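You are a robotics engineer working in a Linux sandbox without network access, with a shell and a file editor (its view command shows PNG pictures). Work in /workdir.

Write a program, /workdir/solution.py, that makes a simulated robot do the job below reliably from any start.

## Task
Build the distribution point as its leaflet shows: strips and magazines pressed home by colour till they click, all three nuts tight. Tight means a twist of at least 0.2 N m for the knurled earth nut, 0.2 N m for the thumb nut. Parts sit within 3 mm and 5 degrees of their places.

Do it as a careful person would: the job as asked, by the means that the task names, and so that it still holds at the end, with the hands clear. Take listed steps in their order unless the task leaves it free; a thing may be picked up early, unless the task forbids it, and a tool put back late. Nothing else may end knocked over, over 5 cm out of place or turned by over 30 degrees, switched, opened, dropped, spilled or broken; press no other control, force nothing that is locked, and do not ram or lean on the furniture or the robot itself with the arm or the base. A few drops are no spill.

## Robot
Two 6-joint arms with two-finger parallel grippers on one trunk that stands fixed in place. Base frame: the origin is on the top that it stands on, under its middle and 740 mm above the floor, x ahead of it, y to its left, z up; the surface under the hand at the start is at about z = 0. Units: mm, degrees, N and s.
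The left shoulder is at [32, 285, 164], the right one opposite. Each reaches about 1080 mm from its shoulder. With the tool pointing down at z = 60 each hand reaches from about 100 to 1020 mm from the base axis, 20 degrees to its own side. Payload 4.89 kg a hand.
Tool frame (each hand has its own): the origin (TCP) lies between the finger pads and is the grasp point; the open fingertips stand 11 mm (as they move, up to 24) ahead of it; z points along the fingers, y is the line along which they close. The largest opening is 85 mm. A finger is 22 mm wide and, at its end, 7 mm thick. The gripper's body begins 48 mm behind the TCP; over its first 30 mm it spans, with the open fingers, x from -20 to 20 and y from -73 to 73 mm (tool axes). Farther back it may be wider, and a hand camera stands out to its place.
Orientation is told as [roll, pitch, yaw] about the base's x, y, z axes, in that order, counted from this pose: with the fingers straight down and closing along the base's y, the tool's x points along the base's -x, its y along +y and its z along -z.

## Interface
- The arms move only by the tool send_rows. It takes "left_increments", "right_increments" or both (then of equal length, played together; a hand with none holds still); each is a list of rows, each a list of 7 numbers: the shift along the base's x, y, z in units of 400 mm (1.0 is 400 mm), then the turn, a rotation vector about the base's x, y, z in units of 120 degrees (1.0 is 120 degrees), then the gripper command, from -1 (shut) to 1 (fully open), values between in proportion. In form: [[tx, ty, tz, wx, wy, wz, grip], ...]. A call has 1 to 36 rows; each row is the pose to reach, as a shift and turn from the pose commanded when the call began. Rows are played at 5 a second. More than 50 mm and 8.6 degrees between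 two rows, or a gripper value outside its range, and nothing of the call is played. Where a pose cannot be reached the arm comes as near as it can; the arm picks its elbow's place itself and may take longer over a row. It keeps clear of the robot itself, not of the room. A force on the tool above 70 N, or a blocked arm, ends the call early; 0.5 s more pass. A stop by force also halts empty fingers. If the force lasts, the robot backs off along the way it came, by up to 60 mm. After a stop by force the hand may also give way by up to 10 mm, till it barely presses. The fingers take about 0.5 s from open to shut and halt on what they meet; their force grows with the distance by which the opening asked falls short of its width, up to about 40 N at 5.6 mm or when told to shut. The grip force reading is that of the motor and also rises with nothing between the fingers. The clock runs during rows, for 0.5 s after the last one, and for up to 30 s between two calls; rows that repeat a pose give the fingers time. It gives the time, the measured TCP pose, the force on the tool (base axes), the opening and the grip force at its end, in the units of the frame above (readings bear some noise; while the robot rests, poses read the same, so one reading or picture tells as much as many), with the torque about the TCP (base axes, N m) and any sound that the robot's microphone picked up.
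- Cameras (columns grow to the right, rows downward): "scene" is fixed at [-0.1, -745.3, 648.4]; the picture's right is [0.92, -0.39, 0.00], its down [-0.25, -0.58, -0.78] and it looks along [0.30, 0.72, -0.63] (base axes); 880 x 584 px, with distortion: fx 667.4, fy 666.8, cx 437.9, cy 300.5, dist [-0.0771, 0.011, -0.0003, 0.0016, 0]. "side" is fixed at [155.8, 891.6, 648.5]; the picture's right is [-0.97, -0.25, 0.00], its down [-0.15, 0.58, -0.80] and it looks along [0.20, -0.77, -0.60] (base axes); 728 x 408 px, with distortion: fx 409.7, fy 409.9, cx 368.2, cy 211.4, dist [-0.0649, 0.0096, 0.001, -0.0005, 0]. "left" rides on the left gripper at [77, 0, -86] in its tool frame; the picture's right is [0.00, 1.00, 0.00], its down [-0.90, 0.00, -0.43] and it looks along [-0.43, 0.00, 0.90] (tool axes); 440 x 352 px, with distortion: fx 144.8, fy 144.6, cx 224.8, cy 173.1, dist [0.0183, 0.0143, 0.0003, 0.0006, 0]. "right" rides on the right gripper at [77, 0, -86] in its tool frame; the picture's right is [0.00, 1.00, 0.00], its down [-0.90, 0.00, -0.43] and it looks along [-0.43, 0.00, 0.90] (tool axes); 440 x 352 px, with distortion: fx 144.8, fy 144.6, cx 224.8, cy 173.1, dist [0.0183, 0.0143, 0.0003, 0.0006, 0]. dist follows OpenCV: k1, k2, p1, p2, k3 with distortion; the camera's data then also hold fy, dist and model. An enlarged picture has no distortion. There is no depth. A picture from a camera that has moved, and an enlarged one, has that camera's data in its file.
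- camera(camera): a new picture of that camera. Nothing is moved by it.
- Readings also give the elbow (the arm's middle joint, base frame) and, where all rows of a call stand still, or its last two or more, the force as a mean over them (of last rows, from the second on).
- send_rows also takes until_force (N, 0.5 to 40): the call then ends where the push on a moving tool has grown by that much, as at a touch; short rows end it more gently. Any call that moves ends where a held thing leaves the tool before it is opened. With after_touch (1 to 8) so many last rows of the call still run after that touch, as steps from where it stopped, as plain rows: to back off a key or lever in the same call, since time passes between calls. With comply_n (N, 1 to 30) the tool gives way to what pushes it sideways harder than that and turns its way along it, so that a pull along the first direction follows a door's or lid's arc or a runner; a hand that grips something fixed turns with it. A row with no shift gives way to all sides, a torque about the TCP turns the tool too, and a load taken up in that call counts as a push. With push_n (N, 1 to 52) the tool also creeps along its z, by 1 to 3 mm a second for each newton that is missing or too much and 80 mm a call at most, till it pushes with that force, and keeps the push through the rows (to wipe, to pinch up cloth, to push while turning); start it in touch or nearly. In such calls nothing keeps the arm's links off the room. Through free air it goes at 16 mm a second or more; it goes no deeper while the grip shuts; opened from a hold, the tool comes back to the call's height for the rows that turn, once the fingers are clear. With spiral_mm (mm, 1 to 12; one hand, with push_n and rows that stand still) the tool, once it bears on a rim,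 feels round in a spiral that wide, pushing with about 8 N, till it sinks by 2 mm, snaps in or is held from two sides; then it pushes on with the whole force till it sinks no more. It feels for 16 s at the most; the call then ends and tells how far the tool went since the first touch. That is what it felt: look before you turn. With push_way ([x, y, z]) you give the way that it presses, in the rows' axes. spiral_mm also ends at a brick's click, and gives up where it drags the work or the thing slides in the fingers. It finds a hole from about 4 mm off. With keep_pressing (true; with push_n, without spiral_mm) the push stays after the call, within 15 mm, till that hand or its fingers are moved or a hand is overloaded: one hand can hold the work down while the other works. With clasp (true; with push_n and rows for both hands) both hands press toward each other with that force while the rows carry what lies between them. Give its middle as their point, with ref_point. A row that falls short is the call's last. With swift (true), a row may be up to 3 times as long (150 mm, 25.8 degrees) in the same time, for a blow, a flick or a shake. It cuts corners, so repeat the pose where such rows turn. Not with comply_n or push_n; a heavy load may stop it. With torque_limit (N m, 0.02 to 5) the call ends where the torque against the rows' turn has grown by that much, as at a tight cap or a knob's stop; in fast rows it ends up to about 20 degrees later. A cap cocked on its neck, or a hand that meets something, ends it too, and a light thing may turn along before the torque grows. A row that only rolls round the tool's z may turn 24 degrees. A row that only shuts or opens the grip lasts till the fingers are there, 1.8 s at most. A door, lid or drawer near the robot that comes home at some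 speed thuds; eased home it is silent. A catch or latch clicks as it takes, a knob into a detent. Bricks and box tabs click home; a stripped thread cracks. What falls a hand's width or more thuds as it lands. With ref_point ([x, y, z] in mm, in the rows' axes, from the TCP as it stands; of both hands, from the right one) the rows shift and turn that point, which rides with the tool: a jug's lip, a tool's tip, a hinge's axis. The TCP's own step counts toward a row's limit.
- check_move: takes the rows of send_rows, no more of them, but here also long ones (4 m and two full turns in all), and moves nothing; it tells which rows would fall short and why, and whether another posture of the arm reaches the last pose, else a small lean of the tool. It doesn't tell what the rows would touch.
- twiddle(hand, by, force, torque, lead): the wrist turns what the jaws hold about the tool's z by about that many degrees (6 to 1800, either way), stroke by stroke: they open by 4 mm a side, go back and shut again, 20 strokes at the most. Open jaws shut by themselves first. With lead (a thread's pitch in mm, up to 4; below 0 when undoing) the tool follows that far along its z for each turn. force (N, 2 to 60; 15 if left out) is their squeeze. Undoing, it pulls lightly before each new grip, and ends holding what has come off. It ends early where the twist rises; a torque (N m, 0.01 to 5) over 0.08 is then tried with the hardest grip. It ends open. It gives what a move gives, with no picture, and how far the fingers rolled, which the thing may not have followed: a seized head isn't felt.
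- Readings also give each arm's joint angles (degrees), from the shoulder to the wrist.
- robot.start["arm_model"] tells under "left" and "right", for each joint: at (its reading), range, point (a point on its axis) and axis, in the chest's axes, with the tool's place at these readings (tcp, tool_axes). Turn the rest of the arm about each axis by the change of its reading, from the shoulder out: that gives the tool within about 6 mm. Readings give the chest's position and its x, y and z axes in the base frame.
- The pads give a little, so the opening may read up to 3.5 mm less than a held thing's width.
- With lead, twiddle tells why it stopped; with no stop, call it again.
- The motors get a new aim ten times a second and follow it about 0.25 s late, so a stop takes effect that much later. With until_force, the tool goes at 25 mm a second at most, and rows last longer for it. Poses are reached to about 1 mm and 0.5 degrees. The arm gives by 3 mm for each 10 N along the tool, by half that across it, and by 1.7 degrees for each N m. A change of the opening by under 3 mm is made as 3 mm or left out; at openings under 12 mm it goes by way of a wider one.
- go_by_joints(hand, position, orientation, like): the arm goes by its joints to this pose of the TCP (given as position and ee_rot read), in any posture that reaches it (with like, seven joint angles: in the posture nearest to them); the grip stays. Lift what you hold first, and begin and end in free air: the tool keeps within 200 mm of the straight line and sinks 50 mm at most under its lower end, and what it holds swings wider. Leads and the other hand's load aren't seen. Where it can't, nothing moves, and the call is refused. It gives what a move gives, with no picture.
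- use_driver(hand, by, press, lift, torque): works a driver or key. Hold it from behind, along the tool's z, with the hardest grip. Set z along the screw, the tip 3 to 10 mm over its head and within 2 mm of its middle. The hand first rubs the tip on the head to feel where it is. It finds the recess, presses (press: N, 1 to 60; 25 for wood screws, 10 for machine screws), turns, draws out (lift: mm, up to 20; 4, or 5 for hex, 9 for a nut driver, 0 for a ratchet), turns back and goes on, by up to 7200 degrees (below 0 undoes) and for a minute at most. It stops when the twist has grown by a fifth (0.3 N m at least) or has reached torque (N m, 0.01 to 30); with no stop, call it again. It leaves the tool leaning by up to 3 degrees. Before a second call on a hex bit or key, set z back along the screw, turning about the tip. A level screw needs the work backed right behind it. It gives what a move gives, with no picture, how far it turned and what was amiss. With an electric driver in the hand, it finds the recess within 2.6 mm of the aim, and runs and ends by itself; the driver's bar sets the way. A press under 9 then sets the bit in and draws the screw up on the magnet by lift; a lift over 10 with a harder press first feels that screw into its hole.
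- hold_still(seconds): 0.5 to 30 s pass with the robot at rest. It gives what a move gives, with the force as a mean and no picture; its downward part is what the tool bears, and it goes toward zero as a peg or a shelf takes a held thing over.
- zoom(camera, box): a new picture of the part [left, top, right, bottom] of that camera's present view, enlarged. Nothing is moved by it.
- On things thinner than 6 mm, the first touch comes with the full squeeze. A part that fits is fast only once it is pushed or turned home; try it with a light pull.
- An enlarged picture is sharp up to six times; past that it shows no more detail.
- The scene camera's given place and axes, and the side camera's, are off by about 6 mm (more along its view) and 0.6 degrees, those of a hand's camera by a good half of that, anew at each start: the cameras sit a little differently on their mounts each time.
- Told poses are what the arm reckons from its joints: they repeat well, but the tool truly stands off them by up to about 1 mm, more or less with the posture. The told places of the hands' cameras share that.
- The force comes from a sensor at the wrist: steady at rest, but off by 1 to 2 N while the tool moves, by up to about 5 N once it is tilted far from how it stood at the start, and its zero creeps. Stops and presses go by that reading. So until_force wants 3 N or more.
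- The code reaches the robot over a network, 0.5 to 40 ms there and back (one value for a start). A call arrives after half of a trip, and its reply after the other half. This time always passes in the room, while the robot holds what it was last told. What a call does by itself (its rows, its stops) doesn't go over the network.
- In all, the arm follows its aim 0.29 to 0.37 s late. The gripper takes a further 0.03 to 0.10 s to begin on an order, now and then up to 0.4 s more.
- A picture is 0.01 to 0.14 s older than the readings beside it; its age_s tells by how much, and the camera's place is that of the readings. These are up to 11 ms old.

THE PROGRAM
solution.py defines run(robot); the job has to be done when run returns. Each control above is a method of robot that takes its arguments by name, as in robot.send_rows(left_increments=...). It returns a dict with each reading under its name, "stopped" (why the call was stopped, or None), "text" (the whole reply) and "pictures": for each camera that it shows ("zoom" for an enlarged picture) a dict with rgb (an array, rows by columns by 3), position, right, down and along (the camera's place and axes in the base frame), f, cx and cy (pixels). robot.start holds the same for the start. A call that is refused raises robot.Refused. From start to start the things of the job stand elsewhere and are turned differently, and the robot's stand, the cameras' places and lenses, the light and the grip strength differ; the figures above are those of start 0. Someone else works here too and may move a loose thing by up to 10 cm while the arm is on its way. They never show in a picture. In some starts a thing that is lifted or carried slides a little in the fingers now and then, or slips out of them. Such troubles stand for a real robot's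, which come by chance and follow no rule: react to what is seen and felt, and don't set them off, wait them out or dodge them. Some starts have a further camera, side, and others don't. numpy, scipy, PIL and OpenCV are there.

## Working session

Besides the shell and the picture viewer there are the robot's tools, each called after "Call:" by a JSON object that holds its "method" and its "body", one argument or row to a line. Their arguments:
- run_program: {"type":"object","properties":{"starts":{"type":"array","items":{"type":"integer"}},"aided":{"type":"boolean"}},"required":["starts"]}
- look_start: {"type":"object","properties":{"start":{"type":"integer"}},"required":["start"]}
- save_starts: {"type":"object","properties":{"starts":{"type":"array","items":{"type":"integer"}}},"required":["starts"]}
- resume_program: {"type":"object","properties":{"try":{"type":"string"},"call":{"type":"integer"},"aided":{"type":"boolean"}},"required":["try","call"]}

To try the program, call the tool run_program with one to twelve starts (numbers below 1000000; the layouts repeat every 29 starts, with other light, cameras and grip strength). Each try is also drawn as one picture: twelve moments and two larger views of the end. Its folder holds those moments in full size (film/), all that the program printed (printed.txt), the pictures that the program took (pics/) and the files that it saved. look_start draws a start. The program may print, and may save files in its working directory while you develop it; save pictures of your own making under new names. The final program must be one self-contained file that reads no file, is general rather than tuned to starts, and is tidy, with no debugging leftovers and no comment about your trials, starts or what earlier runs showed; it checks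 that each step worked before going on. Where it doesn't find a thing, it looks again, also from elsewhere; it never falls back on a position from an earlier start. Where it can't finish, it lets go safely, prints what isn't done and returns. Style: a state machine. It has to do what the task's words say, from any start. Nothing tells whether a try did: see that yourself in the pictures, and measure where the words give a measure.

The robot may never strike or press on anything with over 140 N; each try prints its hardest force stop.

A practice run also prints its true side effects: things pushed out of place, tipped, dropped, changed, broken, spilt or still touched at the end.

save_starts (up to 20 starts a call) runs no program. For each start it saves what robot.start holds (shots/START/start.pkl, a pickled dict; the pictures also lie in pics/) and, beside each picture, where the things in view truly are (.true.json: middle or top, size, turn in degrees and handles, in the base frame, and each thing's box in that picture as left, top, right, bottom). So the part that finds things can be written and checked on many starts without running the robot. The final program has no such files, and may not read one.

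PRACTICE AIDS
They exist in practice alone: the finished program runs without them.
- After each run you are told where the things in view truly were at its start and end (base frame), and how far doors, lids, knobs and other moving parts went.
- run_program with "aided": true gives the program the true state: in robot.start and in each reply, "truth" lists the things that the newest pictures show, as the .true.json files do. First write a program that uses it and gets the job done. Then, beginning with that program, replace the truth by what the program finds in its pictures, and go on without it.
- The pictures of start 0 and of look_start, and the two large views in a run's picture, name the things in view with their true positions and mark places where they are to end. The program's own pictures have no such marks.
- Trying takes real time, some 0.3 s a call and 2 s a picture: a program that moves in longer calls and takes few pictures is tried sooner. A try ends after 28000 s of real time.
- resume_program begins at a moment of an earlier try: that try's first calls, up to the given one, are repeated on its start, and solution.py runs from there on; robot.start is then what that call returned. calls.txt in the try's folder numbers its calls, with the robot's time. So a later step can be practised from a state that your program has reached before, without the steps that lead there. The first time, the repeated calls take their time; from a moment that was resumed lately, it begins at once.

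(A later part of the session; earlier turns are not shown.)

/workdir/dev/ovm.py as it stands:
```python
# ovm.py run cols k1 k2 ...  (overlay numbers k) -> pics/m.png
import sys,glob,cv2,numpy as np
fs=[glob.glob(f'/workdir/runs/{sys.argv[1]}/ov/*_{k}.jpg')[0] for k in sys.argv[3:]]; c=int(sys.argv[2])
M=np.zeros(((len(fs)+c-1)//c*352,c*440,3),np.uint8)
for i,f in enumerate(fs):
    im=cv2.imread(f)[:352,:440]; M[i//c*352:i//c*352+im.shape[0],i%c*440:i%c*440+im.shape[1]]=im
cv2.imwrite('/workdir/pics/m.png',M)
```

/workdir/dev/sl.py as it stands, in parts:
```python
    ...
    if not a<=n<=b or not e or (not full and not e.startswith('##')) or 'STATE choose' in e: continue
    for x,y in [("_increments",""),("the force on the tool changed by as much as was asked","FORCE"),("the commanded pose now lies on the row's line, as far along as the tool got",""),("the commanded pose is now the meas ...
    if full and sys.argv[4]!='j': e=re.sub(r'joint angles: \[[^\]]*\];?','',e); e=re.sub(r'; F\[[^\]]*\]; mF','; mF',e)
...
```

```bash
cd /workdir/dev; sed -i 's/("0.0 ","0 "),/(" 0.0 "," 0 "),("[0.0 ","[0 "),/; s/("-0.0","0"),/("-0.0 ","0 "),("-0.0]","0]"),("-0.0,","0,"),/' sl.py; python3 sl.py 020_start3 545 630 all | cut -c1-330
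```

```text
#545 L check_move {left: 7r [141.6,58.3,-84.2,0.2,0.3,26,-0.1]} -> every row is in reach
#546 L {left: 8r [141.6,58.3,-84.2,0.2,0.3,26,-0]} -> t1018.9; p[470.1,-62.5,98.6]; r[-0.2,0,0.6]; F[0.1,1,0.2]; M[-0.15,0.01,0.01]; w42.5; ff0.1;
see 547_189 lying second thumb nut q=0.78 like=0.89 d=[-1.1 0.9 0.2 -0.1 0 -0] at=[468.0 -63.0 -0] yaw=30.6 up=[0 0 1] px=3.9 cpu=0.1
STATE grip second thumb nut left t=1019 call=547 way=(330,0,0,0,16)
#548 L {left: 4r [-1.8,-0.2,-28.1,0.1,-0.1,0,-0]} -> t1020.5; p[467.9,-63.4,70.6]; r[-0.2,0,0.5]; F[0.3,0.4,0]; M[-0.06,0.03,0.01]; w42.5; ff0.1;
#549 L {left: 15r [0.1,-0.1,-42,0,0,0,-0],until_force: 6.0} -> t1024.2; p[468.2,-63.5,28.8]; r[-0.2,0,0.6]; F[-0.2,0.4,0.1]; M[-0.06,-0.04,0.01]; w42.5; ff0.1;
see 550_190 lying second thumb nut q=0.26 like=0.00 d=[-0.3 0.3 -0.1 0 0 0] at=[467.6 -63.0 -0.1] yaw=30.6 up=[0 0 1] px=5.6 cpu=0.1
TROUBLE in grip: the second thumb nut is not where it was
STATE recover second thumb nut left t=1024 call=550 way=(330,0,0,0,16)
#551 R hold_still {seconds: 0.5} -> t1025.4; p[407.2,-498.2,441.9]; r[0.2,0.1,-34.7]; mF[-1.04,-0.3,-0.11]; M[0.05,-0.17,0.02]; w45.1; ff0.1;
#552 L {left: 13r [0.1,0.1,35,0,0,0,-0],until_force: 12.0} -> t1028.7; p[467.7,-63.1,63.5]; r[-0.2,0,0.6]; F[0.2,0.8,0]; M[-0.11,0.02,-0.01]; w42.5; ff0.0;
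#553 L {left: 4r [0.1,0.1,35,0,0,0,-0]} -> t1030.2; p[467.9,-63.2,98.6]; r[0.3,0,0.6]; F[0.2,0.4,-0.2]; M[-0.06,0.01,-0.02]; w42.5; ff0.1;
STATE find second thumb nut left t=1030 call=553 way=(330,0,0,0,16)
#554 L check_move {left: 19r [-61.1,562.8,343.1,0.2,-0,34.5,-0]} -> every row is in reach
#555 L {left: 20r [-61.1,562.8,343.1,0.2,-0,34.5,-0]} -> t1035.0; p[407,499.4,441.3]; r[0.1,-0.1,34.9]; F[0,0.5,0]; M[-0.06,-0.04,-0.01]; w42.5; ff0.0;
#556 R check_move {right: 13r [137.8,435.2,-141.9,-0.2,-0,34.7,0.1]} -> every row is in reach
#557 R {right: 14r [137.8,435.2,-141.9,-0.2,-0,34.7,1]} -> t1038.6; p[544.7,-63,299.6]; r[0,0,-0.1]; F[-1,-1.1,0]; M[0.16,-0.15,-0.01]; w85.2; ff0.1;
see 560_191 identify second thumb nut~ q=0.84 like=0.89 d=[-1.0 0.5 -0.1 0 0.0 2.9] at=[469.0 -63.5 -0.1] yaw=2.9 up=[0 0 1] px=2.5 cpu=0.0
FOUND case [328.9 -34.7 47.6] 1.00; second thumb nut [469.0 -63.5 7.6] 0.84 MISSING []
STATE approach second thumb nut left t=1039 call=560 way=(330,0,0,0,16)
#561 R check_move {right: 7r [-76,-0.3,-202.7,0,0,2.9,1]} -> every row is in reach
#562 R {right: 8r [-76,-0.3,-202.7,0,0,2.9,-0]} -> t1041.6; p[469,-63.8,97.3]; r[-0.1,0.2,2.6]; F[-0.8,-0.2,0.5]; M[0.05,-0.13,0.01]; w42.0; ff0.0;
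see 563_192 lying second thumb nut q=0.73 like=0.90 d=[-0.7 0.3 0 0.1 -0.1 -0] at=[468.3 -63.3 -0.1] yaw=2.9 up=[0 0 1] px=4.2 cpu=0.2
STATE grip second thumb nut right t=1042 call=563 way=(0,0,0,0,16)
#564 R {right: 4r [-0.8,0.5,-27.7,0.2,-0.3,0.2,-0]} -> t1043.3; p[467.6,-62.6,69.9]; r[-0.1,-0.3,3.1]; F[-0.6,-0.5,0.1]; M[0.07,-0.11,0.03]; w42.0; ff0.1;
#565 R {right: 15r [0.1,0,-42,0,0,0,-0],until_force: 6.0} -> t1047.0; p[468.1,-63,27.7]; r[-0.1,-0.3,3.1]; F[-0.8,-0.7,0.5]; M[0.12,-0.14,0.04]; w42.0; ff0.1;
see 566_193 lying second thumb nut q=0.20 like=0.00 d=[-0.2 -0.1 0.1 0 -0.1 -0] at=[468.1 -63.4 0] yaw=2.9 up=[0 0 1] px=6.1 cpu=0.2
TROUBLE in grip: the second thumb nut is not where it was
STATE recover second thumb nut right t=1047 call=566 way=(0,0,0,0,16)
#567 R hold_still {seconds: 0.5} -> t1048.2; p[468.1,-63,27.7]; r[-0.1,-0.3,3.1]; mF[-0.95,-0.74,0.79]; M[0.13,-0.15,0.04]; w42.0; ff0.1;
#568 R {right: 13r [-0.2,0.1,35,0,0,0,-0],until_force: 12.0} -> t1051.5; p[468.5,-63.2,62.6]; r[-0.1,-0.3,3.1]; F[-0.6,-0.7,0]; M[0.1,-0.09,0.01]; w42.0; ff0.0;
#569 R {right: 4r [-0.2,0.1,35,0,0,0,-0]} -> t1053.0; p[468.2,-63.3,97.8]; r[-0.1,-0.3,3.1]; F[-0.9,-0.5,-0.3]; M[0.08,-0.14,-0.02]; w42.0; ff0.1;
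STATE find second thumb nut right t=1053 call=569 way=(0,0,0,0,16)
#570 R check_move {right: 7r [77.5,-0.4,202.3,0.1,0.3,-3.1,-0]} -> every row is in reach
#571 R {right: 8r [77.5,-0.4,202.3,0.1,0.3,-3.1,1]} -> t1055.4; p[545.4,-63.3,299.3]; r[0.2,0.2,0]; F[-0.8,-0.5,-0.4]; M[0.07,-0.14,-0.01]; w85.2; ff0.1;
#577 R check_move {right: 20r [-131.6,54.7,-0.6,0.1,-0.3,134.9,1]} -> every row is in reach
#578 R {right: 21r [-131.6,54.7,-0.6,0.1,-0.3,134.9,1]} -> t1061.4; p[413.6,-8.7,298.9]; r[0.1,0.1,135]; F[-0.7,-0.8,0.3]; M[0.14,-0.1,0.01]; w85.2; ff0.1;
see 580_194 identify second thumb nut~ q=0.83 like=0.97 d=[-0.6 -0.7 -0.1 0 0 10.7] at=[466.9 -62.8 -0.1] yaw=10.7 up=[0 0 1] px=2.5 cpu=0.0
FOUND case [328.9 -34.7 47.6] 1.00; second thumb nut [466.9 -62.8 7.6] 0.83 MISSING []
STATE approach second thumb nut right t=1061 call=580 way=(0,0,0,0,16)
#581 R check_move {right: 7r [53.5,-53.9,-201.3,0.1,0.1,25.7,1]} -> every row is in reach
#582 R {right: 8r [53.5,-53.9,-201.3,0.1,0.1,25.7,-0]} -> t1064.5; p[467,-62.3,98.1]; r[0.2,0,160.5]; F[-0.8,-0.5,0.4]; M[0.07,-0.12,0.03]; w42.0; ff0.0;
see 583_195 lying second thumb nut q=0.74 like=0.86 d=[0 -0.4 0.1 0 0.1 -0] at=[467.0 -63.3 -0.1] yaw=10.7 up=[0 0 1] px=3.9 cpu=0.1
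STATE grip second thumb nut right t=1064 call=583 way=(150,0,0,0,16)
#584 R {right: 4r [0.5,-0.6,-28.8,0.2,-0,0.2,-0]} -> t1066.2; p[468,-63.4,69.3]; r[-0.1,-0.3,160.9]; F[-1.1,-0.3,0.6]; M[0.06,-0.16,0.01]; w42.0; ff0.2;
#585 R {right: 15r [-0,0,-42,0,0,0,-0],until_force: 6.0} -> t1069.9; p[467.6,-63.4,27.2]; r[-0.1,-0.3,160.9]; F[-1,-0.8,0.5]; M[0.11,-0.16,0.01]; w42.0; ff0.1;
see 586_196 lying second thumb nut q=0.64 like=0.65 d=[0.2 0.2 0.1 0 0.1 -0] at=[467.1 -63.0 -0] yaw=10.7 up=[0 0 1] px=5.6 cpu=0.1
#587 R {right: 2r [-0.1,0.4,0.4,-0.2,-0.1,-0.2,-0],until_force: 6.0} -> t1071.1; p[467.6,-63.4,27.2]; r[-0.1,-0.3,160.9]; F[-1.3,-0.8,0.7]; M[0.11,-0.19,0.01]; w42.0; ff0.1;
#588 R {right: 1r [0,0,0,0,0,0,-1]} -> t1072.8; p[467.6,-63.2,27.3]; r[-0.1,-0.3,160.9]; mF[-1.23,-0.48,0.46]; M[0.08,-0.15,0.02]; w25.7; ff36.0;
see 589_197 learn_hold second thumb nut q=0.58 like=0.00 d=[-1.0 0.1 0.2 0.2 0.5 -0] at=[466.4 -63.0 -0.6] yaw=10.9 up=[0 0 1] px=4.2 cpu=0.0
#590 R {right: 5r [0,0,70,0,0,0,-1]} -> t1074.6; p[467.1,-62.4,97.6]; r[-0.1,-0.3,160.9]; F[-0.6,-0.4,-0.5]; M[0.06,-0.09,0]; w25.7; ff37.2;
see 591_198 hold second thumb nut* q=0.95 like=0.00 d=[0 0 0 0 0.1 0] at=[466.2 -62.6 69.6] yaw=10.9 up=[0 0 1] px=4.2 cpu=0.1
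STATE carry second thumb nut right t=1075 call=591 way=(150,0,0,0,16) hold=[-1.1 0.1 0.2 0.2 0.6 0]
#592 R check_move {right: 8r [-136.4,115.2,49.7,-0.2,0.5,18.8,-1]} -> every row is in reach
#593 R {right: 9r [-136.4,115.2,49.7,-0.2,0.5,18.8,-1]} -> t1077.4; p[330.9,52.8,147.1]; r[0.4,-0.5,179.5]; F[-1.1,-0.4,0]; M[0.07,-0.16,0.03]; w25.7; ff36.8;
see 594_199 lying case q=0.62 like=0.71 d=[0.1 1.2 0.7 -0.1 -0.4 -1.6] at=[329.8 -35.2 0.1] yaw=-91.9 up=[0 0 1] px=1.0 cpu=0.6
see 595_200 hold second thumb nut* q=0.64 like=0.00 d=[0 0 0 0 0 -0] at=[329.8 52.1 119.5] yaw=29.5 up=[0 0 1] px=4.2 cpu=0.1
STATE line_up second thumb nut right t=1077 call=595 way=(150,0,0,0,16) hold=[-1.1 0.1 0.2 0.2 0.6 0]
#596 R {right: 2r [3.6,0.4,-3.5,-0.2,0.4,-1.4,-1]} -> t1080.1; p[335,52.9,144]; r[0.4,-1.1,178]; F[-1,-1,0.1]; M[0.15,-0.15,0]; w25.7; ff37.1;
#597 R {right: 2r [0,0,-3.5,0,0,0,-1]} -> t1081.2; p[334.7,52.8,140.2]; r[0.5,-1.1,178]; F[-0.9,-0.6,0.2]; M[0.11,-0.14,0.03]; w25.7; ff36.0;
see 598_201 hold second thumb nut* q=0.72 like=0.00 d=[0 0 0.0 0 0 0] at=[333.0 52.2 112.3] yaw=28.0 up=[0 0 1] px=4.2 cpu=0.1
see 599_202 seat case q=0.54 like=0.00 d=[0 -1.3 0.4 0 -0.1 0.1] at=[328.7 -35.2 0.6] yaw=-91.8 up=[0 0 1] px=2.7 cpu=0.1
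#600 R {right: 2r [-1.2,0.3,0.5,-0.2,-0.1,0.2,-1]} -> t1083.3; p[333.7,52.8,141.1]; r[0.4,-1.1,178]; F[-0.7,-0.8,0.2]; M[0.15,-0.11,-0.01]; w25.7; ff36.7;
see 601_203 hold second thumb nut* q=0.71 like=0.00 d=[0 0 0 0 0 0] at=[332.1 52.2 113] yaw=28.0 up=[0 0 1] px=4.2 cpu=0.1
see 602_204 seat case q=0.36 like=0.00 d=[0.1 -0.1 0.2 0 0 -0.2] at=[328.2 -35.3 0.9] yaw=-92.0 up=[0 0 1] px=2.7 cpu=0.1
TROUBLE in line_up: its seat is not where it was
STATE recover second thumb nut right t=1083 call=602 way=(150,0,0,0,16) hold=[-1.1 0.1 0.2 0.1 0.6 0]
#603 R hold_still {seconds: 0.5} -> t1085.4; p[333.7,52.8,141.1]; r[0.4,-1.1,178]; mF[-0.77,-0.74,0.1]; M[0.15,-0.11,-0.01]; w25.7; ff36.9;
#604 R {right: 15r [0,0,40,0,0,0,-1],until_force: 12.0} -> t1089.0; p[333.5,52.8,181.3]; r[0.4,-1.1,178]; F[-1.1,-0.8,-0.3]; M[0.14,-0.17,-0.02]; w25.7; ff37.0;
STATE carry second thumb nut right t=1089 call=604 way=(150,0,0,0,16) hold=[-1.1 0.1 0.2 0.1 0.6 0]
#605 R check_move {right: 6r [-0.7,-0.5,-33,-0.5,-0.4,-29.8,-1]} -> every row is in reach
#606 R {right: 7r [-0.7,-0.5,-33,-0.5,-0.4,-29.8,-1]} -> t1091.3; p[333.3,52.9,147.6]; r[0.8,-0.6,148.6]; F[-0.8,-0.5,0.7]; M[0.11,-0.1,0.03]; w25.7; ff36.7;
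see 607_205 lying case q=0.62 like=0.70 d=[0.5 -0.1 -0.6 0 0.4 0.5] at=[328.6 -35.3 0.1] yaw=-91.3 up=[0 0 1] px=0.9 cpu=0.6
see 608_206 hold second thumb nut* q=0.84 like=0.00 d=[0 0 0 0.0 0 0.1] at=[331.7 52.8 120.2] yaw=-1.4 up=[0 0 1] px=4.2 cpu=0.1
STATE line_up second thumb nut right t=1091 call=608 way=(150,0,0,0,16) hold=[-1.1 0.1 0.3 0.2 0.6 0.1]
#609 R {right: 2r [-0.7,-1.1,-3.7,0.5,-0,0.1,-1]} -> t1093.5; p[332.1,51.6,144.2]; r[0.9,-0.6,148.6]; F[-0.8,-0.9,-0.1]; M[0.15,-0.11,-0.01]; w25.7; ff36.7;
#610 R {right: 2r [0,0,-3.7,0,0,0,-1]} -> t1094.5; p[332.1,51.7,139.8]; r[0.9,-0.6,148.6]; F[-1,-0.3,0.3]; M[0.05,-0.15,0.02]; w25.7; ff37.1;
see 611_207 hold second thumb nut* q=0.88 like=0.00 d=[0 0 0 0 0 0] at=[330.6 51.8 112.1] yaw=-1.5 up=[0 0 1] px=4.2 cpu=0.1
see 612_208 seat case q=0.55 like=0.00 d=[-0.1 -1.6 0.1 -0.1 -0.1 0] at=[326.9 -35.4 0.4] yaw=-91.3 up=[0 0 1] px=2.6 cpu=0.1
#613 R {right: 2r [-1.1,-0,0.8,0.3,0.1,0.2,-1]} -> t1096.0; p[330.9,51.4,141]; r[0.4,-0.9,148.6]; F[-0.6,-0.3,0.4]; M[0.05,-0.11,0.01]; w25.7; ff36.2;
see 614_209 hold second thumb nut* q=0.88 like=0.00 d=[0 0 0.0 0 0 0] at=[329.6 51.8 113.3] yaw=-1.5 up=[0 0 1] px=4.2 cpu=0.1
see 615_210 seat case q=0.57 like=0.00 d=[-0.8 -1.3 0.1 0 -0.1 0.1] at=[325.8 -34.7 0.6] yaw=-91.1 up=[0 0 1] px=2.7 cpu=0.1
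#616 R {right: 2r [-1.4,1.2,-0.2,-0.2,0.1,0.3,-1]} -> t1097.5; p[329.9,52.8,141.1]; r[0.4,-0.9,149.1]; F[-0.7,-0.8,-0.1]; M[0.16,-0.12,0]; w25.7; ff36.8;
see 617_211 hold second thumb nut* q=0.90 like=0.00 d=[0 0 0 0.0 0 -0] at=[328.4 53.2 112.9] yaw=-1.0 up=[0 0 1] px=4.2 cpu=0.1
see 618_212 seat case q=0.59 like=0.00 d=[-0.3 0.1 0 0 0 -0] at=[325.9 -34.4 0.6] yaw=-91.1 up=[0 0 1] px=2.7 cpu=0.1
#619 R {right: 2r [-0.1,0.1,0.1,-0.3,0.1,-0.2,-1]} -> t1099.0; p[329.9,52.9,141]; r[0.9,-0.6,149.1]; F[-0.5,-0.8,-0.1]; M[0.14,-0.1,0.02]; w25.7; ff36.1;
STATE press second thumb nut right t=1099 call=619 way=(150,0,0,0,16) hold=[-1.1 0.1 0.3 0.2 0.6 0.1]
#620 R {right: 12r [0,0,-31.1,0,0,0,-1],until_force: 6.0} -> t1101.5; p[329.3,52.7,119.1]; r[0.8,-0.6,149.1]; F[-0.7,-0.4,0.7]; M[0.09,-0.13,0.02]; w25.7; ff36.5;  STOP 10 (right hand): FORCE;
sink 6.0 -> height 2.78 side [-0.3 -0.2]
height 2.78
STATE tighten second thumb nut right t=1102 call=620 way=(150,0,0,0,16) hold=[-1.1 0.1 0.3 0.2 0.6 0.1]
#621 R twiddle {hand: right,by: 1080,force: 15,torque: 0.3,lead: 1.0} -> t1165.3; p[329.1,52.3,117]; r[-0.6,1.4,-30.6]; mF[-0.48,-0.5,-0.32]; M[0.07,-0.06,-0.01]; w38.4; ff0.1;  fingers rolled: 1080.0; strokes: 7
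#622 R {right: 24r [-0.7,0.7,-0,2.9,0.1,168.9,-0.1]} -> t1170.8; p[328.8,52.3,116.8]; r[0.7,0,138.3]; F[-0.6,-0.9,0.3]; M[0.17,-0.11,0.01]; w38.4; ff0.1;
#623 R {right: 3r [-0,0,0,0.1,0,10.8,-0.1]} -> t1172.1; p[328.8,52.3,116.7]; r[0.7,0,149]; F[-0.8,-0.7,-0.4]; M[0.14,-0.13,0]; w38.4; ff0.1;
#624 R twiddle {hand: right,by: 1080,force: 15,torque: 0.3,lead: 1.0} -> t1235.3; p[328.1,52.7,114.4]; r[-0.9,0.6,-30.6]; mF[-0.65,-0.44,-0.11]; M[0.09,-0.11,0]; w38.4; ff0.1;  fingers rolled: 1080.0; strokes: 7
#625 R {right: 24r [0.2,0.4,-0,2.2,1.2,168.9,-0.1]} -> t1240.8; p[328.2,52.7,114.4]; r[0.5,-0.1,138.3]; F[-0.8,-0.7,-0.5]; M[0.14,-0.13,0.03]; w38.4; ff0.0;
#626 R {right: 3r [0,0,0,0.1,0,10.8,-0.1]} -> t1242.1; p[328.3,52.7,114.3]; r[0.5,-0.1,148.8]; F[-0.6,-0.7,-0.5]; M[0.14,-0.08,0.01]; w38.4; ff0.3;
TROUBLE in tighten: it did not get tight: it turns on and on
STATE give_up second thumb nut right t=1242 call=626 way=(150,0,0,0,16)
STATE recover second thumb nut right t=1242 call=626 way=(150,0,0,0,16)
#627 R hold_still {seconds: 0.5} -> t1243.1; p[328.3,52.7,114.4]; r[0.4,-0.1,148.8]; mF[-0.94,-0.72,-0.5]; M[0.14,-0.13,0.02]; w38.4; ff0.0;
#628 R {right: 13r [0.2,0.2,35,0,0,0,-0.1],until_force: 12.0} -> t1246.4; p[328.2,52.8,149.5]; r[0.4,-0.1,148.8]; F[-0.8,-0.7,-0.3]; M[0.13,-0.13,0.01]; w38.4; ff0.0;
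#629 R {right: 4r [0.2,0.2,35,0,0,0,-0.1]} -> t1247.8; p[329,52.9,184.8]; r[0.4,-0.1,148.8]; F[-0.6,-0.7,-0.6]; M[0.13,-0.1,-0.01]; w38.4; ff0.1;
STATE finish second thumb nut right t=1248 call=629 way=(150,0,0,0,16)
#630 R check_move {right: 27r [78.5,-552.5,257.6,-0.5,-0.5,-183.8,-0.1]} -> every row is in reach
```

```bash
cd /workdir/dev; python3 sl.py 020_start2 268 520 | cut -c1-260 | head -120
```

```text
STATE check orange strip left t=481 call=269 way=(0,38,0,0,16)
see 270_115 lying case q=0.76 like=0.56 d=[0 -0.5 -0.2 0.1 0 -0] at=[303.3 91.1 -0.8] yaw=-102.1 up=[0 0 1] px=0.8 cpu=0.6
see 271_116 seated orange strip q=0.75 like=0.71 d=[-0.1 0.3 -0.2 0.3 -0.8 0.2] at=[329.0 85.5 21] yaw=-101.9 up=[0 0 1] px=1.9 cpu=0.2
STATE approach blue strip left t=481 call=271 way=None
see 274_117 lying blue strip q=0.82 like=0.79 d=[-2.8 2.5 -0.2 -0.1 0.1 0.1] at=[402.1 -183.2 -0.1] yaw=79.0 up=[0 0 1] px=1.9 cpu=0.3
STATE grip blue strip left t=485 call=274 way=(180,0,0,0,16)
see 277_118 lying blue strip q=0.74 like=0.74 d=[0 0.5 -0.8 0 0 0] at=[401.7 -183.1 -0.9] yaw=79.0 up=[0 0 1] px=2.2 cpu=0.2
see 280_119 learn_hold blue strip q=0.80 like=0.00 d=[-0.2 -0.3 -0.2 -0.4 -0.2 0] at=[401.8 -183.1 -0.5] yaw=79.0 up=[0 0 1] px=2.0 cpu=0.0
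TROUBLE in grip: the left arm did not get through: STOP 5 (left hand): the held thing left the tool; =meas
STATE recover blue strip left t=495 call=281 way=(180,0,0,0,16) hold=[-0.2 -0.3 -0.2 -0.4 -0.2 0]
STATE find blue strip left t=502 call=285 way=(180,0,0,0,16)
see 291_120 identify blue strip~ q=0.78 like=0.97 d=[0.2 3.1 0.5 -0.1 0 3.3] at=[392.0 -183.5 10.5] yaw=70.8 up=[0 -1.0 -0] px=2.5 cpu=0.1
see 292_121 identify blue magazine~ q=0.70 like=0.77 d=[0.7 2.1 -0.4 0.2 0 2.4] at=[330.7 -290.1 -0.4] yaw=2.4 up=[0 0 1] px=1.6 cpu=0.1
FOUND case [303.3 91.1 47.4] 1.00; blue strip [377.2 -178.3 10.5] 0.78; green magazine [303.0 -387.8 11.4] 0.86; orange magazine [201.1 -211.3 14.1] 0.71; blue magazine [330.8 -289.4 14.2] 0.78; cover [307.8 380.1 37.3] 0.89; first thumb nut [492.3 168.6 7.6] 
STATE approach blue strip left t=510 call=294 way=(180,0,0,0,16)
see 297_122 lying blue strip q=0.87 like=0.92 d=[0 1.5 1.2 0.1 0.2 0.1] at=[390.6 -183.0 11.7] yaw=70.8 up=[0 -1.0 0] px=1.9 cpu=0.3
STATE grip blue strip right t=516 call=297 way=(0,38,0,0,16)
see 300_123 lying blue strip q=0.87 like=0.91 d=[0 0.1 -0.5 0.1 0.2 -0] at=[390.5 -182.9 11.2] yaw=70.8 up=[0 -1.0 0] px=2.2 cpu=0.2
see 303_124 learn_hold blue strip q=0.86 like=0.00 d=[-0.2 0 0.0 0.1 0.1 0.2] at=[391.2 -183.1 11.4] yaw=70.7 up=[0 -1.0 -0] px=1.9 cpu=0.0
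TROUBLE in grip: the right arm did not get through: STOP 5 (right hand): the held thing left the tool; =meas
STATE recover blue strip right t=527 call=304 way=(0,38,0,0,16) hold=[-0.2 0 0.0 0.1 0.1 0.2]
STATE find blue strip right t=534 call=308 way=(0,38,0,0,16)
see 312_125 identify orange magazine~ q=0.76 like=0.81 d=[-4.7 2.3 0.2 -0.1 -0.2 -3.2] at=[200.3 -212.1 0.2] yaw=-3.2 up=[0 0 1] px=3.3 cpu=0.1
see 313_126 identify blue strip~ q=0.90 like=0.96 d=[-0.3 3.4 -0.2 0 0 0.8] at=[406.9 -172.7 9.8] yaw=75.8 up=[0 -1.0 -0] px=2.5 cpu=0.1
see 314_127 identify blue magazine~ q=0.70 like=0.77 d=[1.0 2.1 0.3 0.1 0 2.4] at=[331.0 -289.9 0.3] yaw=2.4 up=[0 0 1] px=1.7 cpu=0.1
FOUND case [303.3 91.1 47.4] 1.00; blue strip [391.7 -168.9 9.8] 0.90; green magazine [303.0 -387.8 11.4] 0.86; orange magazine [201.1 -211.3 14.1] 0.71; blue magazine [330.8 -289.4 14.2] 0.78; cover [307.8 380.1 37.3] 0.89; first thumb nut [492.3 168.6 7.6] 0
STATE approach blue strip right t=537 call=316 way=(0,38,0,0,16)
see 319_128 lying blue strip q=0.83 like=0.91 d=[-0.3 0.9 2.3 0.1 0.1 0] at=[405.9 -172.7 12] yaw=75.8 up=[0 -1.0 0] px=2.2 cpu=0.3
STATE grip blue strip right t=544 call=319 way=(0,-38,0,0,16)
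see 322_129 lying blue strip q=0.82 like=0.90 d=[-0.7 0.2 -0.1 0 -0.1 0] at=[405.5 -173.3 11.9] yaw=75.9 up=[0 -1.0 0] px=2.8 cpu=0.3
see 325_130 learn_hold blue strip q=0.75 like=0.00 d=[-0.4 0 -0.1 0.1 0 0.1] at=[406.3 -173.0 12.2] yaw=75.7 up=[0 -1.0 -0] px=2.4 cpu=0.0
see 327_131 hold blue strip* q=0.87 like=0.00 d=[0 0 0.1 0 -0.1 -0] at=[405.6 -173.1 82.4] yaw=75.7 up=[0 -1.0 -0] px=2.4 cpu=0.0
STATE hand_over blue strip right t=554 call=327 way=(0,-38,0,0,16) hold=[-0.4 0.1 0 0.1 -0.1 0.1]
see 330_132 hold blue strip* q=0.86 like=0.00 d=[-0.1 0.1 0 0 0.1 0] at=[261.2 0.3 249.8] yaw=0.3 up=[0 -0.7 0.7] px=2.4 cpu=0.1
see 333_133 offered blue strip q=0.84 like=0.78 d=[-0.3 2.9 -3.3 1.6 -0.6 -0.1] at=[261.1 0.4 245.1] yaw=0.7 up=[0 -0.7 0.7] px=2.0 cpu=0.2
see 335_134 offered blue strip q=0.78 like=0.73 d=[-0.5 2.6 -1.7 0.6 0 -0.1] at=[260.7 1.1 246.6] yaw=0.3 up=[0 -0.7 0.7] px=2.0 cpu=0.2
see 337_135 offered blue strip q=0.73 like=0.67 d=[-0.2 2.6 -2.6 1.2 -2.4 -0.1] at=[261.7 0.6 245.9] yaw=1.9 up=[0 -0.7 0.7] px=2.0 cpu=0.1
see 339_136 learn_hold blue strip q=0.80 like=0.00 d=[0 0.1 0.2 -0.3 0.1 0] at=[261.5 0.6 246] yaw=1.9 up=[0 -0.7 0.7] px=1.9 cpu=0.0
see 343_137 hold blue strip* q=0.92 like=0.00 d=[0 0 0 0 0 0] at=[261.8 0.6 245.9] yaw=1.9 up=[0 -0.7 0.7] px=1.9 cpu=0.0
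STATE carry blue strip left t=575 call=343 way=(0,-38,0,0,16) hold=[46.1 0.1 2.6 -0.3 -1.8 0.1]
see 348_138 lying case q=0.80 like=0.65 d=[0.1 0.2 -0.1 -0.1 -0.2 0.1] at=[303.3 90.8 -0.9] yaw=-102.0 up=[0 0 1] px=0.8 cpu=0.5
see 349_139 hold blue strip* q=0.53 like=0.00 d=[0.4 -0.1 0 0 0.3 -0.3] at=[365.5 78.2 118.5] yaw=-101.6 up=[0 0 1] px=1.9 cpu=0.0
see 349_140 hold blue strip* q=0.61 like=0.00 d=[0.1 0 -2.6 -0.1 1.0 -0.2] at=[365.7 78.1 121.2] yaw=-101.8 up=[0 0 1] px=1.9 cpu=0.1
see 349_141 hold blue strip* q=0.82 like=0.00 d=[1.2 -0.2 1.7 -0.3 -1.9 -0.1] at=[365.6 77.9 116.5] yaw=-101.8 up=[0 0 1] px=1.9 cpu=0.1
STATE line_up blue strip left t=584 call=349 way=(0,-38,0,0,16) hold=[47.2 -0.1 5.8 -0.5 -3.7 -0]
see 352_142 hold blue strip* q=0.77 like=0.00 d=[0 0 0 0 -0.1 -0] at=[366.0 77.4 43.9] yaw=-101.8 up=[0 0 1] px=1.9 cpu=0.0
see 353_143 seat case q=0.92 like=0.00 d=[0.1 0.1 0.3 0 0.1 -0.1] at=[303.4 90.8 -0.7] yaw=-102.1 up=[0 0 1] px=1.5 cpu=0.1
STATE press blue strip left t=589 call=354 way=(0,-38,0,0,16) hold=[47.2 -0.1 5.8 -0.6 -3.8 -0]
sink 6.0 -> height 3.15 side [-0.1 0.2]
sink 32 -> height 0.25 side [-0.8 0.2] SNAP
height 0.25
STATE release blue strip left t=594 call=356 way=(0,-38,0,0,16) hold=[47.2 -0.1 5.8 -0.6 -3.8 -0]
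STATE check blue strip left t=600 call=359 way=(0,-38,0,0,16)
see 360_144 lying case q=0.75 like=0.55 d=[0.2 -0.2 0 0.1 -0.1 0] at=[303.2 90.6 -0.7] yaw=-102.1 up=[0 0 1] px=0.8 cpu=0.6
see 361_145 seated blue strip q=0.77 like=0.74 d=[-0.4 -0.1 -2.7 -0.8 0.3 -0.1] at=[365.6 77.8 18.5] yaw=-102.2 up=[0 0 1] px=1.8 cpu=0.2
STATE approach green magazine left t=600 call=361 way=None
see 366_146 lying green magazine q=0.87 like=0.91 d=[3.1 2.2 -0.7 0 0.3 0.1] at=[302.5 -375.4 10.7] yaw=167.8 up=[0 -1.0 -0] px=2.0 cpu=0.4
STATE grip green magazine left t=610 call=366 way=(0,38,0,0,16)
see 369_147 lying green magazine q=0.90 like=0.93 d=[0.2 -0.1 -0.4 -0.1 0.2 -0] at=[302.3 -375.2 10.3] yaw=167.8 up=[0 -1.0 -0] px=2.3 cpu=0.3
see 372_148 learn_hold green magazine q=0.80 like=0.00 d=[0.4 0 1.0 0.3 -0.1 0] at=[302.2 -375.4 10.1] yaw=168.1 up=[0 -1.0 -0] px=2.0 cpu=0.0
see 374_149 hold green magazine* q=0.80 like=0.00 d=[0 0.1 0 0 0.1 -0] at=[302.6 -375.0 80.2] yaw=168.1 up=[0 -1.0 -0] px=2.0 cpu=0.0
STATE hand_over green magazine left t=620 call=374 way=(0,38,0,0,16) hold=[0.4 0.1 1.0 0.3 0 0]
TROUBLE in hand_over: the left arm did not get through: STOP 6 (left hand): the held thing left the tool; =meas
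STATE recover green magazine left t=622 call=376 way=(0,38,0,0,16) hold=[0.4 0.1 1.0 0.3 0 0]
STATE find green magazine left t=623 call=377 way=(0,38,0,0,16)
see 387_150 identify blue magazine~ q=0.70 like=0.74 d=[2.0 -0.1 -0.4 0 0 0.7] at=[333.2 -263.9 -0.4] yaw=158.2 up=[0 0 1] px=1.7 cpu=0.1
see 391_151 identify orange magazine~ q=0.75 like=0.78 d=[0.7 0.3 -0.4 0.2 0 -3.3] at=[198.2 -211.6 -0.4] yaw=-3.3 up=[0 0 1] px=2.1 cpu=0.1
see 393_152 identify blue magazine~ q=0.72 like=0.79 d=[-2.2 0.1 0.5 0 0 0.6] at=[332.0 -262.8 0.5] yaw=158.1 up=[0 0 1] px=1.9 cpu=0.1
see 397_153 identify orange magazine~ q=0.71 like=0.77 d=[0.8 1.7 -0.1 -0.1 0 -3.4] at=[200.8 -211.3 -0.1] yaw=-3.4 up=[0 0 1] px=1.8 cpu=0.1
see 399_154 identify green magazine~ q=0.56 like=0.48 d=[-1.9 1.4 0.1 0 -0.1 0.3] at=[350.5 -329.4 0.1] yaw=7.8 up=[0 0 1] px=1.6 cpu=0.1
see 401_155 identify blue magazine~ q=0.64 like=0.76 d=[1.7 -2.2 0 0.0 0.1 0.8] at=[334.3 -262.9 0] yaw=158.3 up=[0 0 1] px=1.6 cpu=0.1
see 405_156 identify orange magazine~ q=0.72 like=0.77 d=[1.1 2.1 0.3 -0.1 0.1 -3.1] at=[201.1 -211.5 0.3] yaw=-3.1 up=[0 0 1] px=1.8 cpu=0.1
see 406_157 identify green magazine~ q=0.56 like=0.47 d=[-1.4 -0.1 -0.1 0 0 0.5] at=[351.1 -333.9 -0.1] yaw=8.0 up=[0 0 1] px=1.6 cpu=0.1
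see 407_158 identify blue magazine~ q=0.75 like=0.80 d=[0.5 -0.7 0.2 0.1 0 0.6] at=[334.8 -262.7 0.2] yaw=158.1 up=[0 0 1] px=1.6 cpu=0.1
see 413_159 identify orange magazine~ q=0.63 like=0.80 d=[1.1 -7.8 -0.3 0 0.0 -3.3] at=[201.1 -211.2 -0.3] yaw=-3.3 up=[0 0 1] px=1.7 cpu=0.1
see 417_160 identify blue magazine~ q=0.72 like=0.80 d=[0.3 7.4 -0.1 0 -0.1 0.6] at=[334.4 -262.6 -0.1] yaw=158.1 up=[0 0 1] px=1.6 cpu=0.1
see 431_161 identify green magazine~ q=0.60 like=0.60 d=[-1.4 2.1 0 0 0 0.6] at=[348.8 -324.2 10.9] yaw=8.1 up=[0 1.0 0] px=1.6 cpu=0.1
see 435_162 identify blue magazine~ q=0.85 like=0.82 d=[-0.1 -9.9 0.1 0 0 0.8] at=[333.8 -263.5 0.1] yaw=158.3 up=[0 0 1] px=1.6 cpu=0.1
see 442_163 identify orange magazine~ q=0.62 like=0.77 d=[-1.0 0.3 -0.2 0.2 0 -3.1] at=[199.0 -210.8 -0.2] yaw=-3.1 up=[0 0 1] px=2.5 cpu=0.1
see 448_164 identify orange magazine~ q=0.69 like=0.79 d=[1.2 0.1 -0.1 0.1 -0.1 -3.3] at=[198.7 -213.7 -0.1] yaw=-3.3 up=[0 0 1] px=2.0 cpu=0.1
see 459_165 identify orange magazine~ q=0.70 like=0.80 d=[-1.0 -1.4 -0.1 -0.1 0 -3.3] at=[196.5 -211.6 -0.1] yaw=-3.3 up=[0 0 1] px=2.1 cpu=0.1
see 462_166 identify green magazine~ q=0.56 like=0.44 d=[9.1 0 0 -0.2 0 0.5] at=[341.5 -334.1 -0] yaw=8.0 up=[0 0 1] px=2.2 cpu=0.1
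see 462_167 identify green magazine~ q=0.56 like=0.43 d=[10.8 -2.8 0 -0.2 0 0.5] at=[345.5 -350.7 11] yaw=8.0 up=[0 -1.0 -0] px=2.3 cpu=0.1
see 469_168 identify orange magazine~ q=0.67 like=0.80 d=[-3.7 -0.4 -0.1 -0.1 -0.1 -3.4] at=[198.8 -213.5 -0.1] yaw=-3.4 up=[0 0 1] px=2.0 cpu=0.1
FOUND case [303.3 90.7 47.5] 1.00; orange magazine [198.2 -211.6 13.9] 0.75; blue magazine [333.9 -263.6 14.3] 0.85; cover [307.8 380.1 37.3] 0.89; first thumb nut [492.3 168.6 7.6] 0.90; second thumb nut [493.1 49.0 7.5] 0.87 MISSING [green magazine]
STATE give_up green magazine left t=807 call=508 way=(0,38,0,0,16)
STATE recover green magazine left t=807 call=508 way=(0,38,0,0,16)
STATE finish green magazine left t=808 call=509 way=(0,38,0,0,16)
```

```bash
cd /workdir/dev; python3 ovm.py 020_start3 3 189 190 193 196 202 204 208 210 212; ls /workdir/runs/020_start2 /workdir/runs/020_start2/film | head -40
```

```text
/workdir/runs/020_start2:
calls.txt
film
film.png
fits.pkl
log.txt
ov
pics
printed.txt
solution.py

/workdir/runs/020_start2/film:
00_0s.png
01_24s.png
02_47s.png
03_70s.png
04_92s.png
05_119s.png
06_218s.png
07_346s.png
08_430s.png
09_537s.png
10_665s.png
11_808s.png
```

View /workdir/pics/m.png

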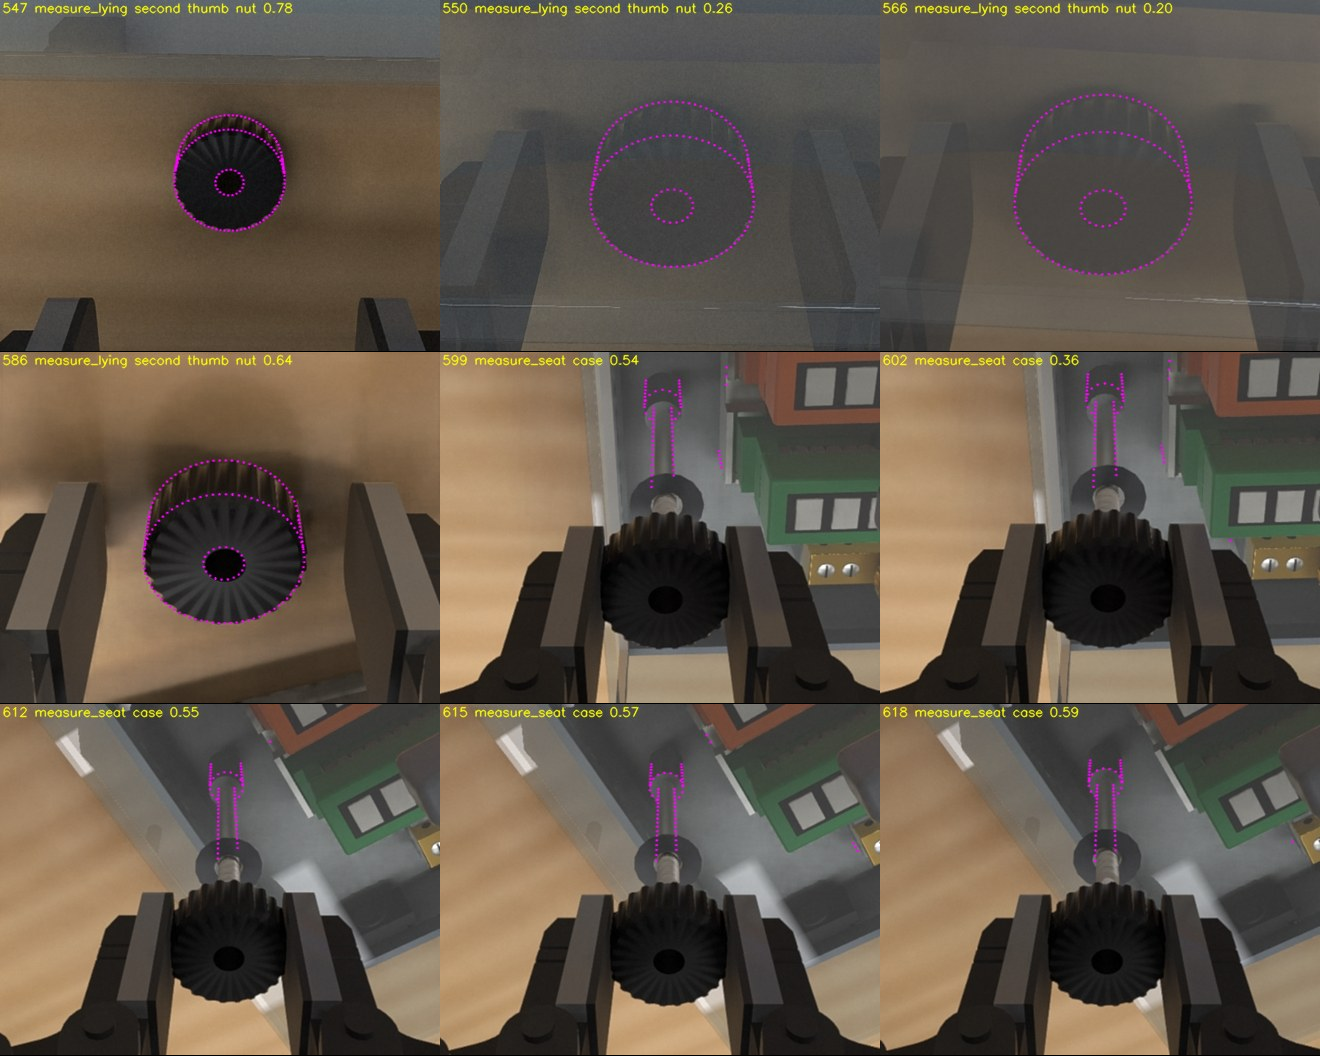

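```bash
cd /workdir/dev; python3 ovm.py 020_start2 3 154 157 161 166 167 162; cp /workdir/pics/m.png /workdir/pics/m2.png; python3 ovm.py 020_start3 3 199 205 $(python3 sl.py 020_start3 440 545 | grep -E "lying case|seated cover" | sed -E 's/see [0-9]+_([0-9]+).*/\1/' | head -4); python3 sl.py 020_start3 380 545 | grep -E " case " | cut -c1-150
```

```text
see 397_137 lying case q=0.79 like=0.62 d=[-0.9 0.2 1.0 0 0 -0.1] at=[329.1 -34.3 0.8] yaw=-90.2 up=[0 0 1] px=0.9 cpu=0.6
see 402_140 seat case q=0.92 like=0.00 d=[0.4 0.1 0.1 -0.1 0 0] at=[329.1 -34.6 0.9] yaw=-90.2 up=[0 0 1] px=1.6 cpu=0.1
see 409_141 lying case q=0.78 like=0.63 d=[-0.2 -0.1 0 0.1 0.1 -0] at=[329.1 -34.4 0.9] yaw=-90.2 up=[0 0 1] px=0.8 cpu=0.6
see 426_147 lying case q=0.85 like=0.78 d=[-0.2 -0.4 -0.8 0.3 0 0] at=[328.9 -34.3 0.1] yaw=-90.1 up=[0 0 1] px=0.8 cpu=0.6
see 431_150 seat case q=0.95 like=0.00 d=[-0.4 0.2 -0.2 0 0 -0] at=[329.1 -33.8 -0.1] yaw=-90.2 up=[0 0 1] px=1.5 cpu=0.1
see 438_151 lying case q=0.83 like=0.71 d=[0.1 -0.1 -0.1 0 -0.1 0] at=[329.0 -34.0 -0.1] yaw=-90.2 up=[0 0 1] px=0.8 cpu=0.6
see 473_163 lying case q=0.84 like=0.74 d=[1.1 0 0.1 0 -0.1 0.1] at=[329.0 -35.1 -0.1] yaw=-90.1 up=[0 0 1] px=0.8 cpu=0.6
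see 478_166 seat case q=0.99 like=0.00 d=[-0.2 0 -0.1 0 0 -0] at=[328.9 -34.9 -0.1] yaw=-90.1 up=[0 0 1] px=1.5 cpu=0.1
see 485_167 lying case q=0.80 like=0.65 d=[0.4 -0.3 -0.1 -0.2 0 -0] at=[328.5 -35.3 -0.2] yaw=-90.1 up=[0 0 1] px=0.9 cpu=0.6
see 500_173 lying case q=0.79 like=0.80 d=[-0.4 0 0.1 0.1 0.1 -0] at=[328.6 -34.8 -0.1] yaw=-90.2 up=[0 0 1] px=1.0 cpu=0.6
see 505_176 seat case q=0.73 like=0.00 d=[0.1 -0.2 -0.1 0 0 -0] at=[328.5 -34.9 -0.2] yaw=-90.2 up=[0 0 1] px=0.6 cpu=0.1
see 512_177 lying case q=0.71 like=0.76 d=[0.3 0.2 0 0 0.2 -0.1] at=[328.7 -35.0 -0.3] yaw=-90.3 up=[0 0 1] px=0.9 cpu=0.6
see 527_183 lying case q=0.78 like=0.83 d=[-0.4 0.3 0 -0.1 -0.1 0.1] at=[328.9 -34.7 -0.3] yaw=-90.2 up=[0 0 1] px=0.9 cpu=0.6
see 532_186 seat case q=0.73 like=0.00 d=[-0.1 0.4 -0.1 0 -0.1 0] at=[329.2 -34.8 -0.5] yaw=-90.2 up=[0 0 1] px=2.6 cpu=0.1
see 543_187 lying case q=0.80 like=0.86 d=[0 -0.4 -0.2 -0.1 0 -0.1] at=[328.8 -34.7 -0.6] yaw=-90.3 up=[0 0 1] px=0.9 cpu=0.6
```

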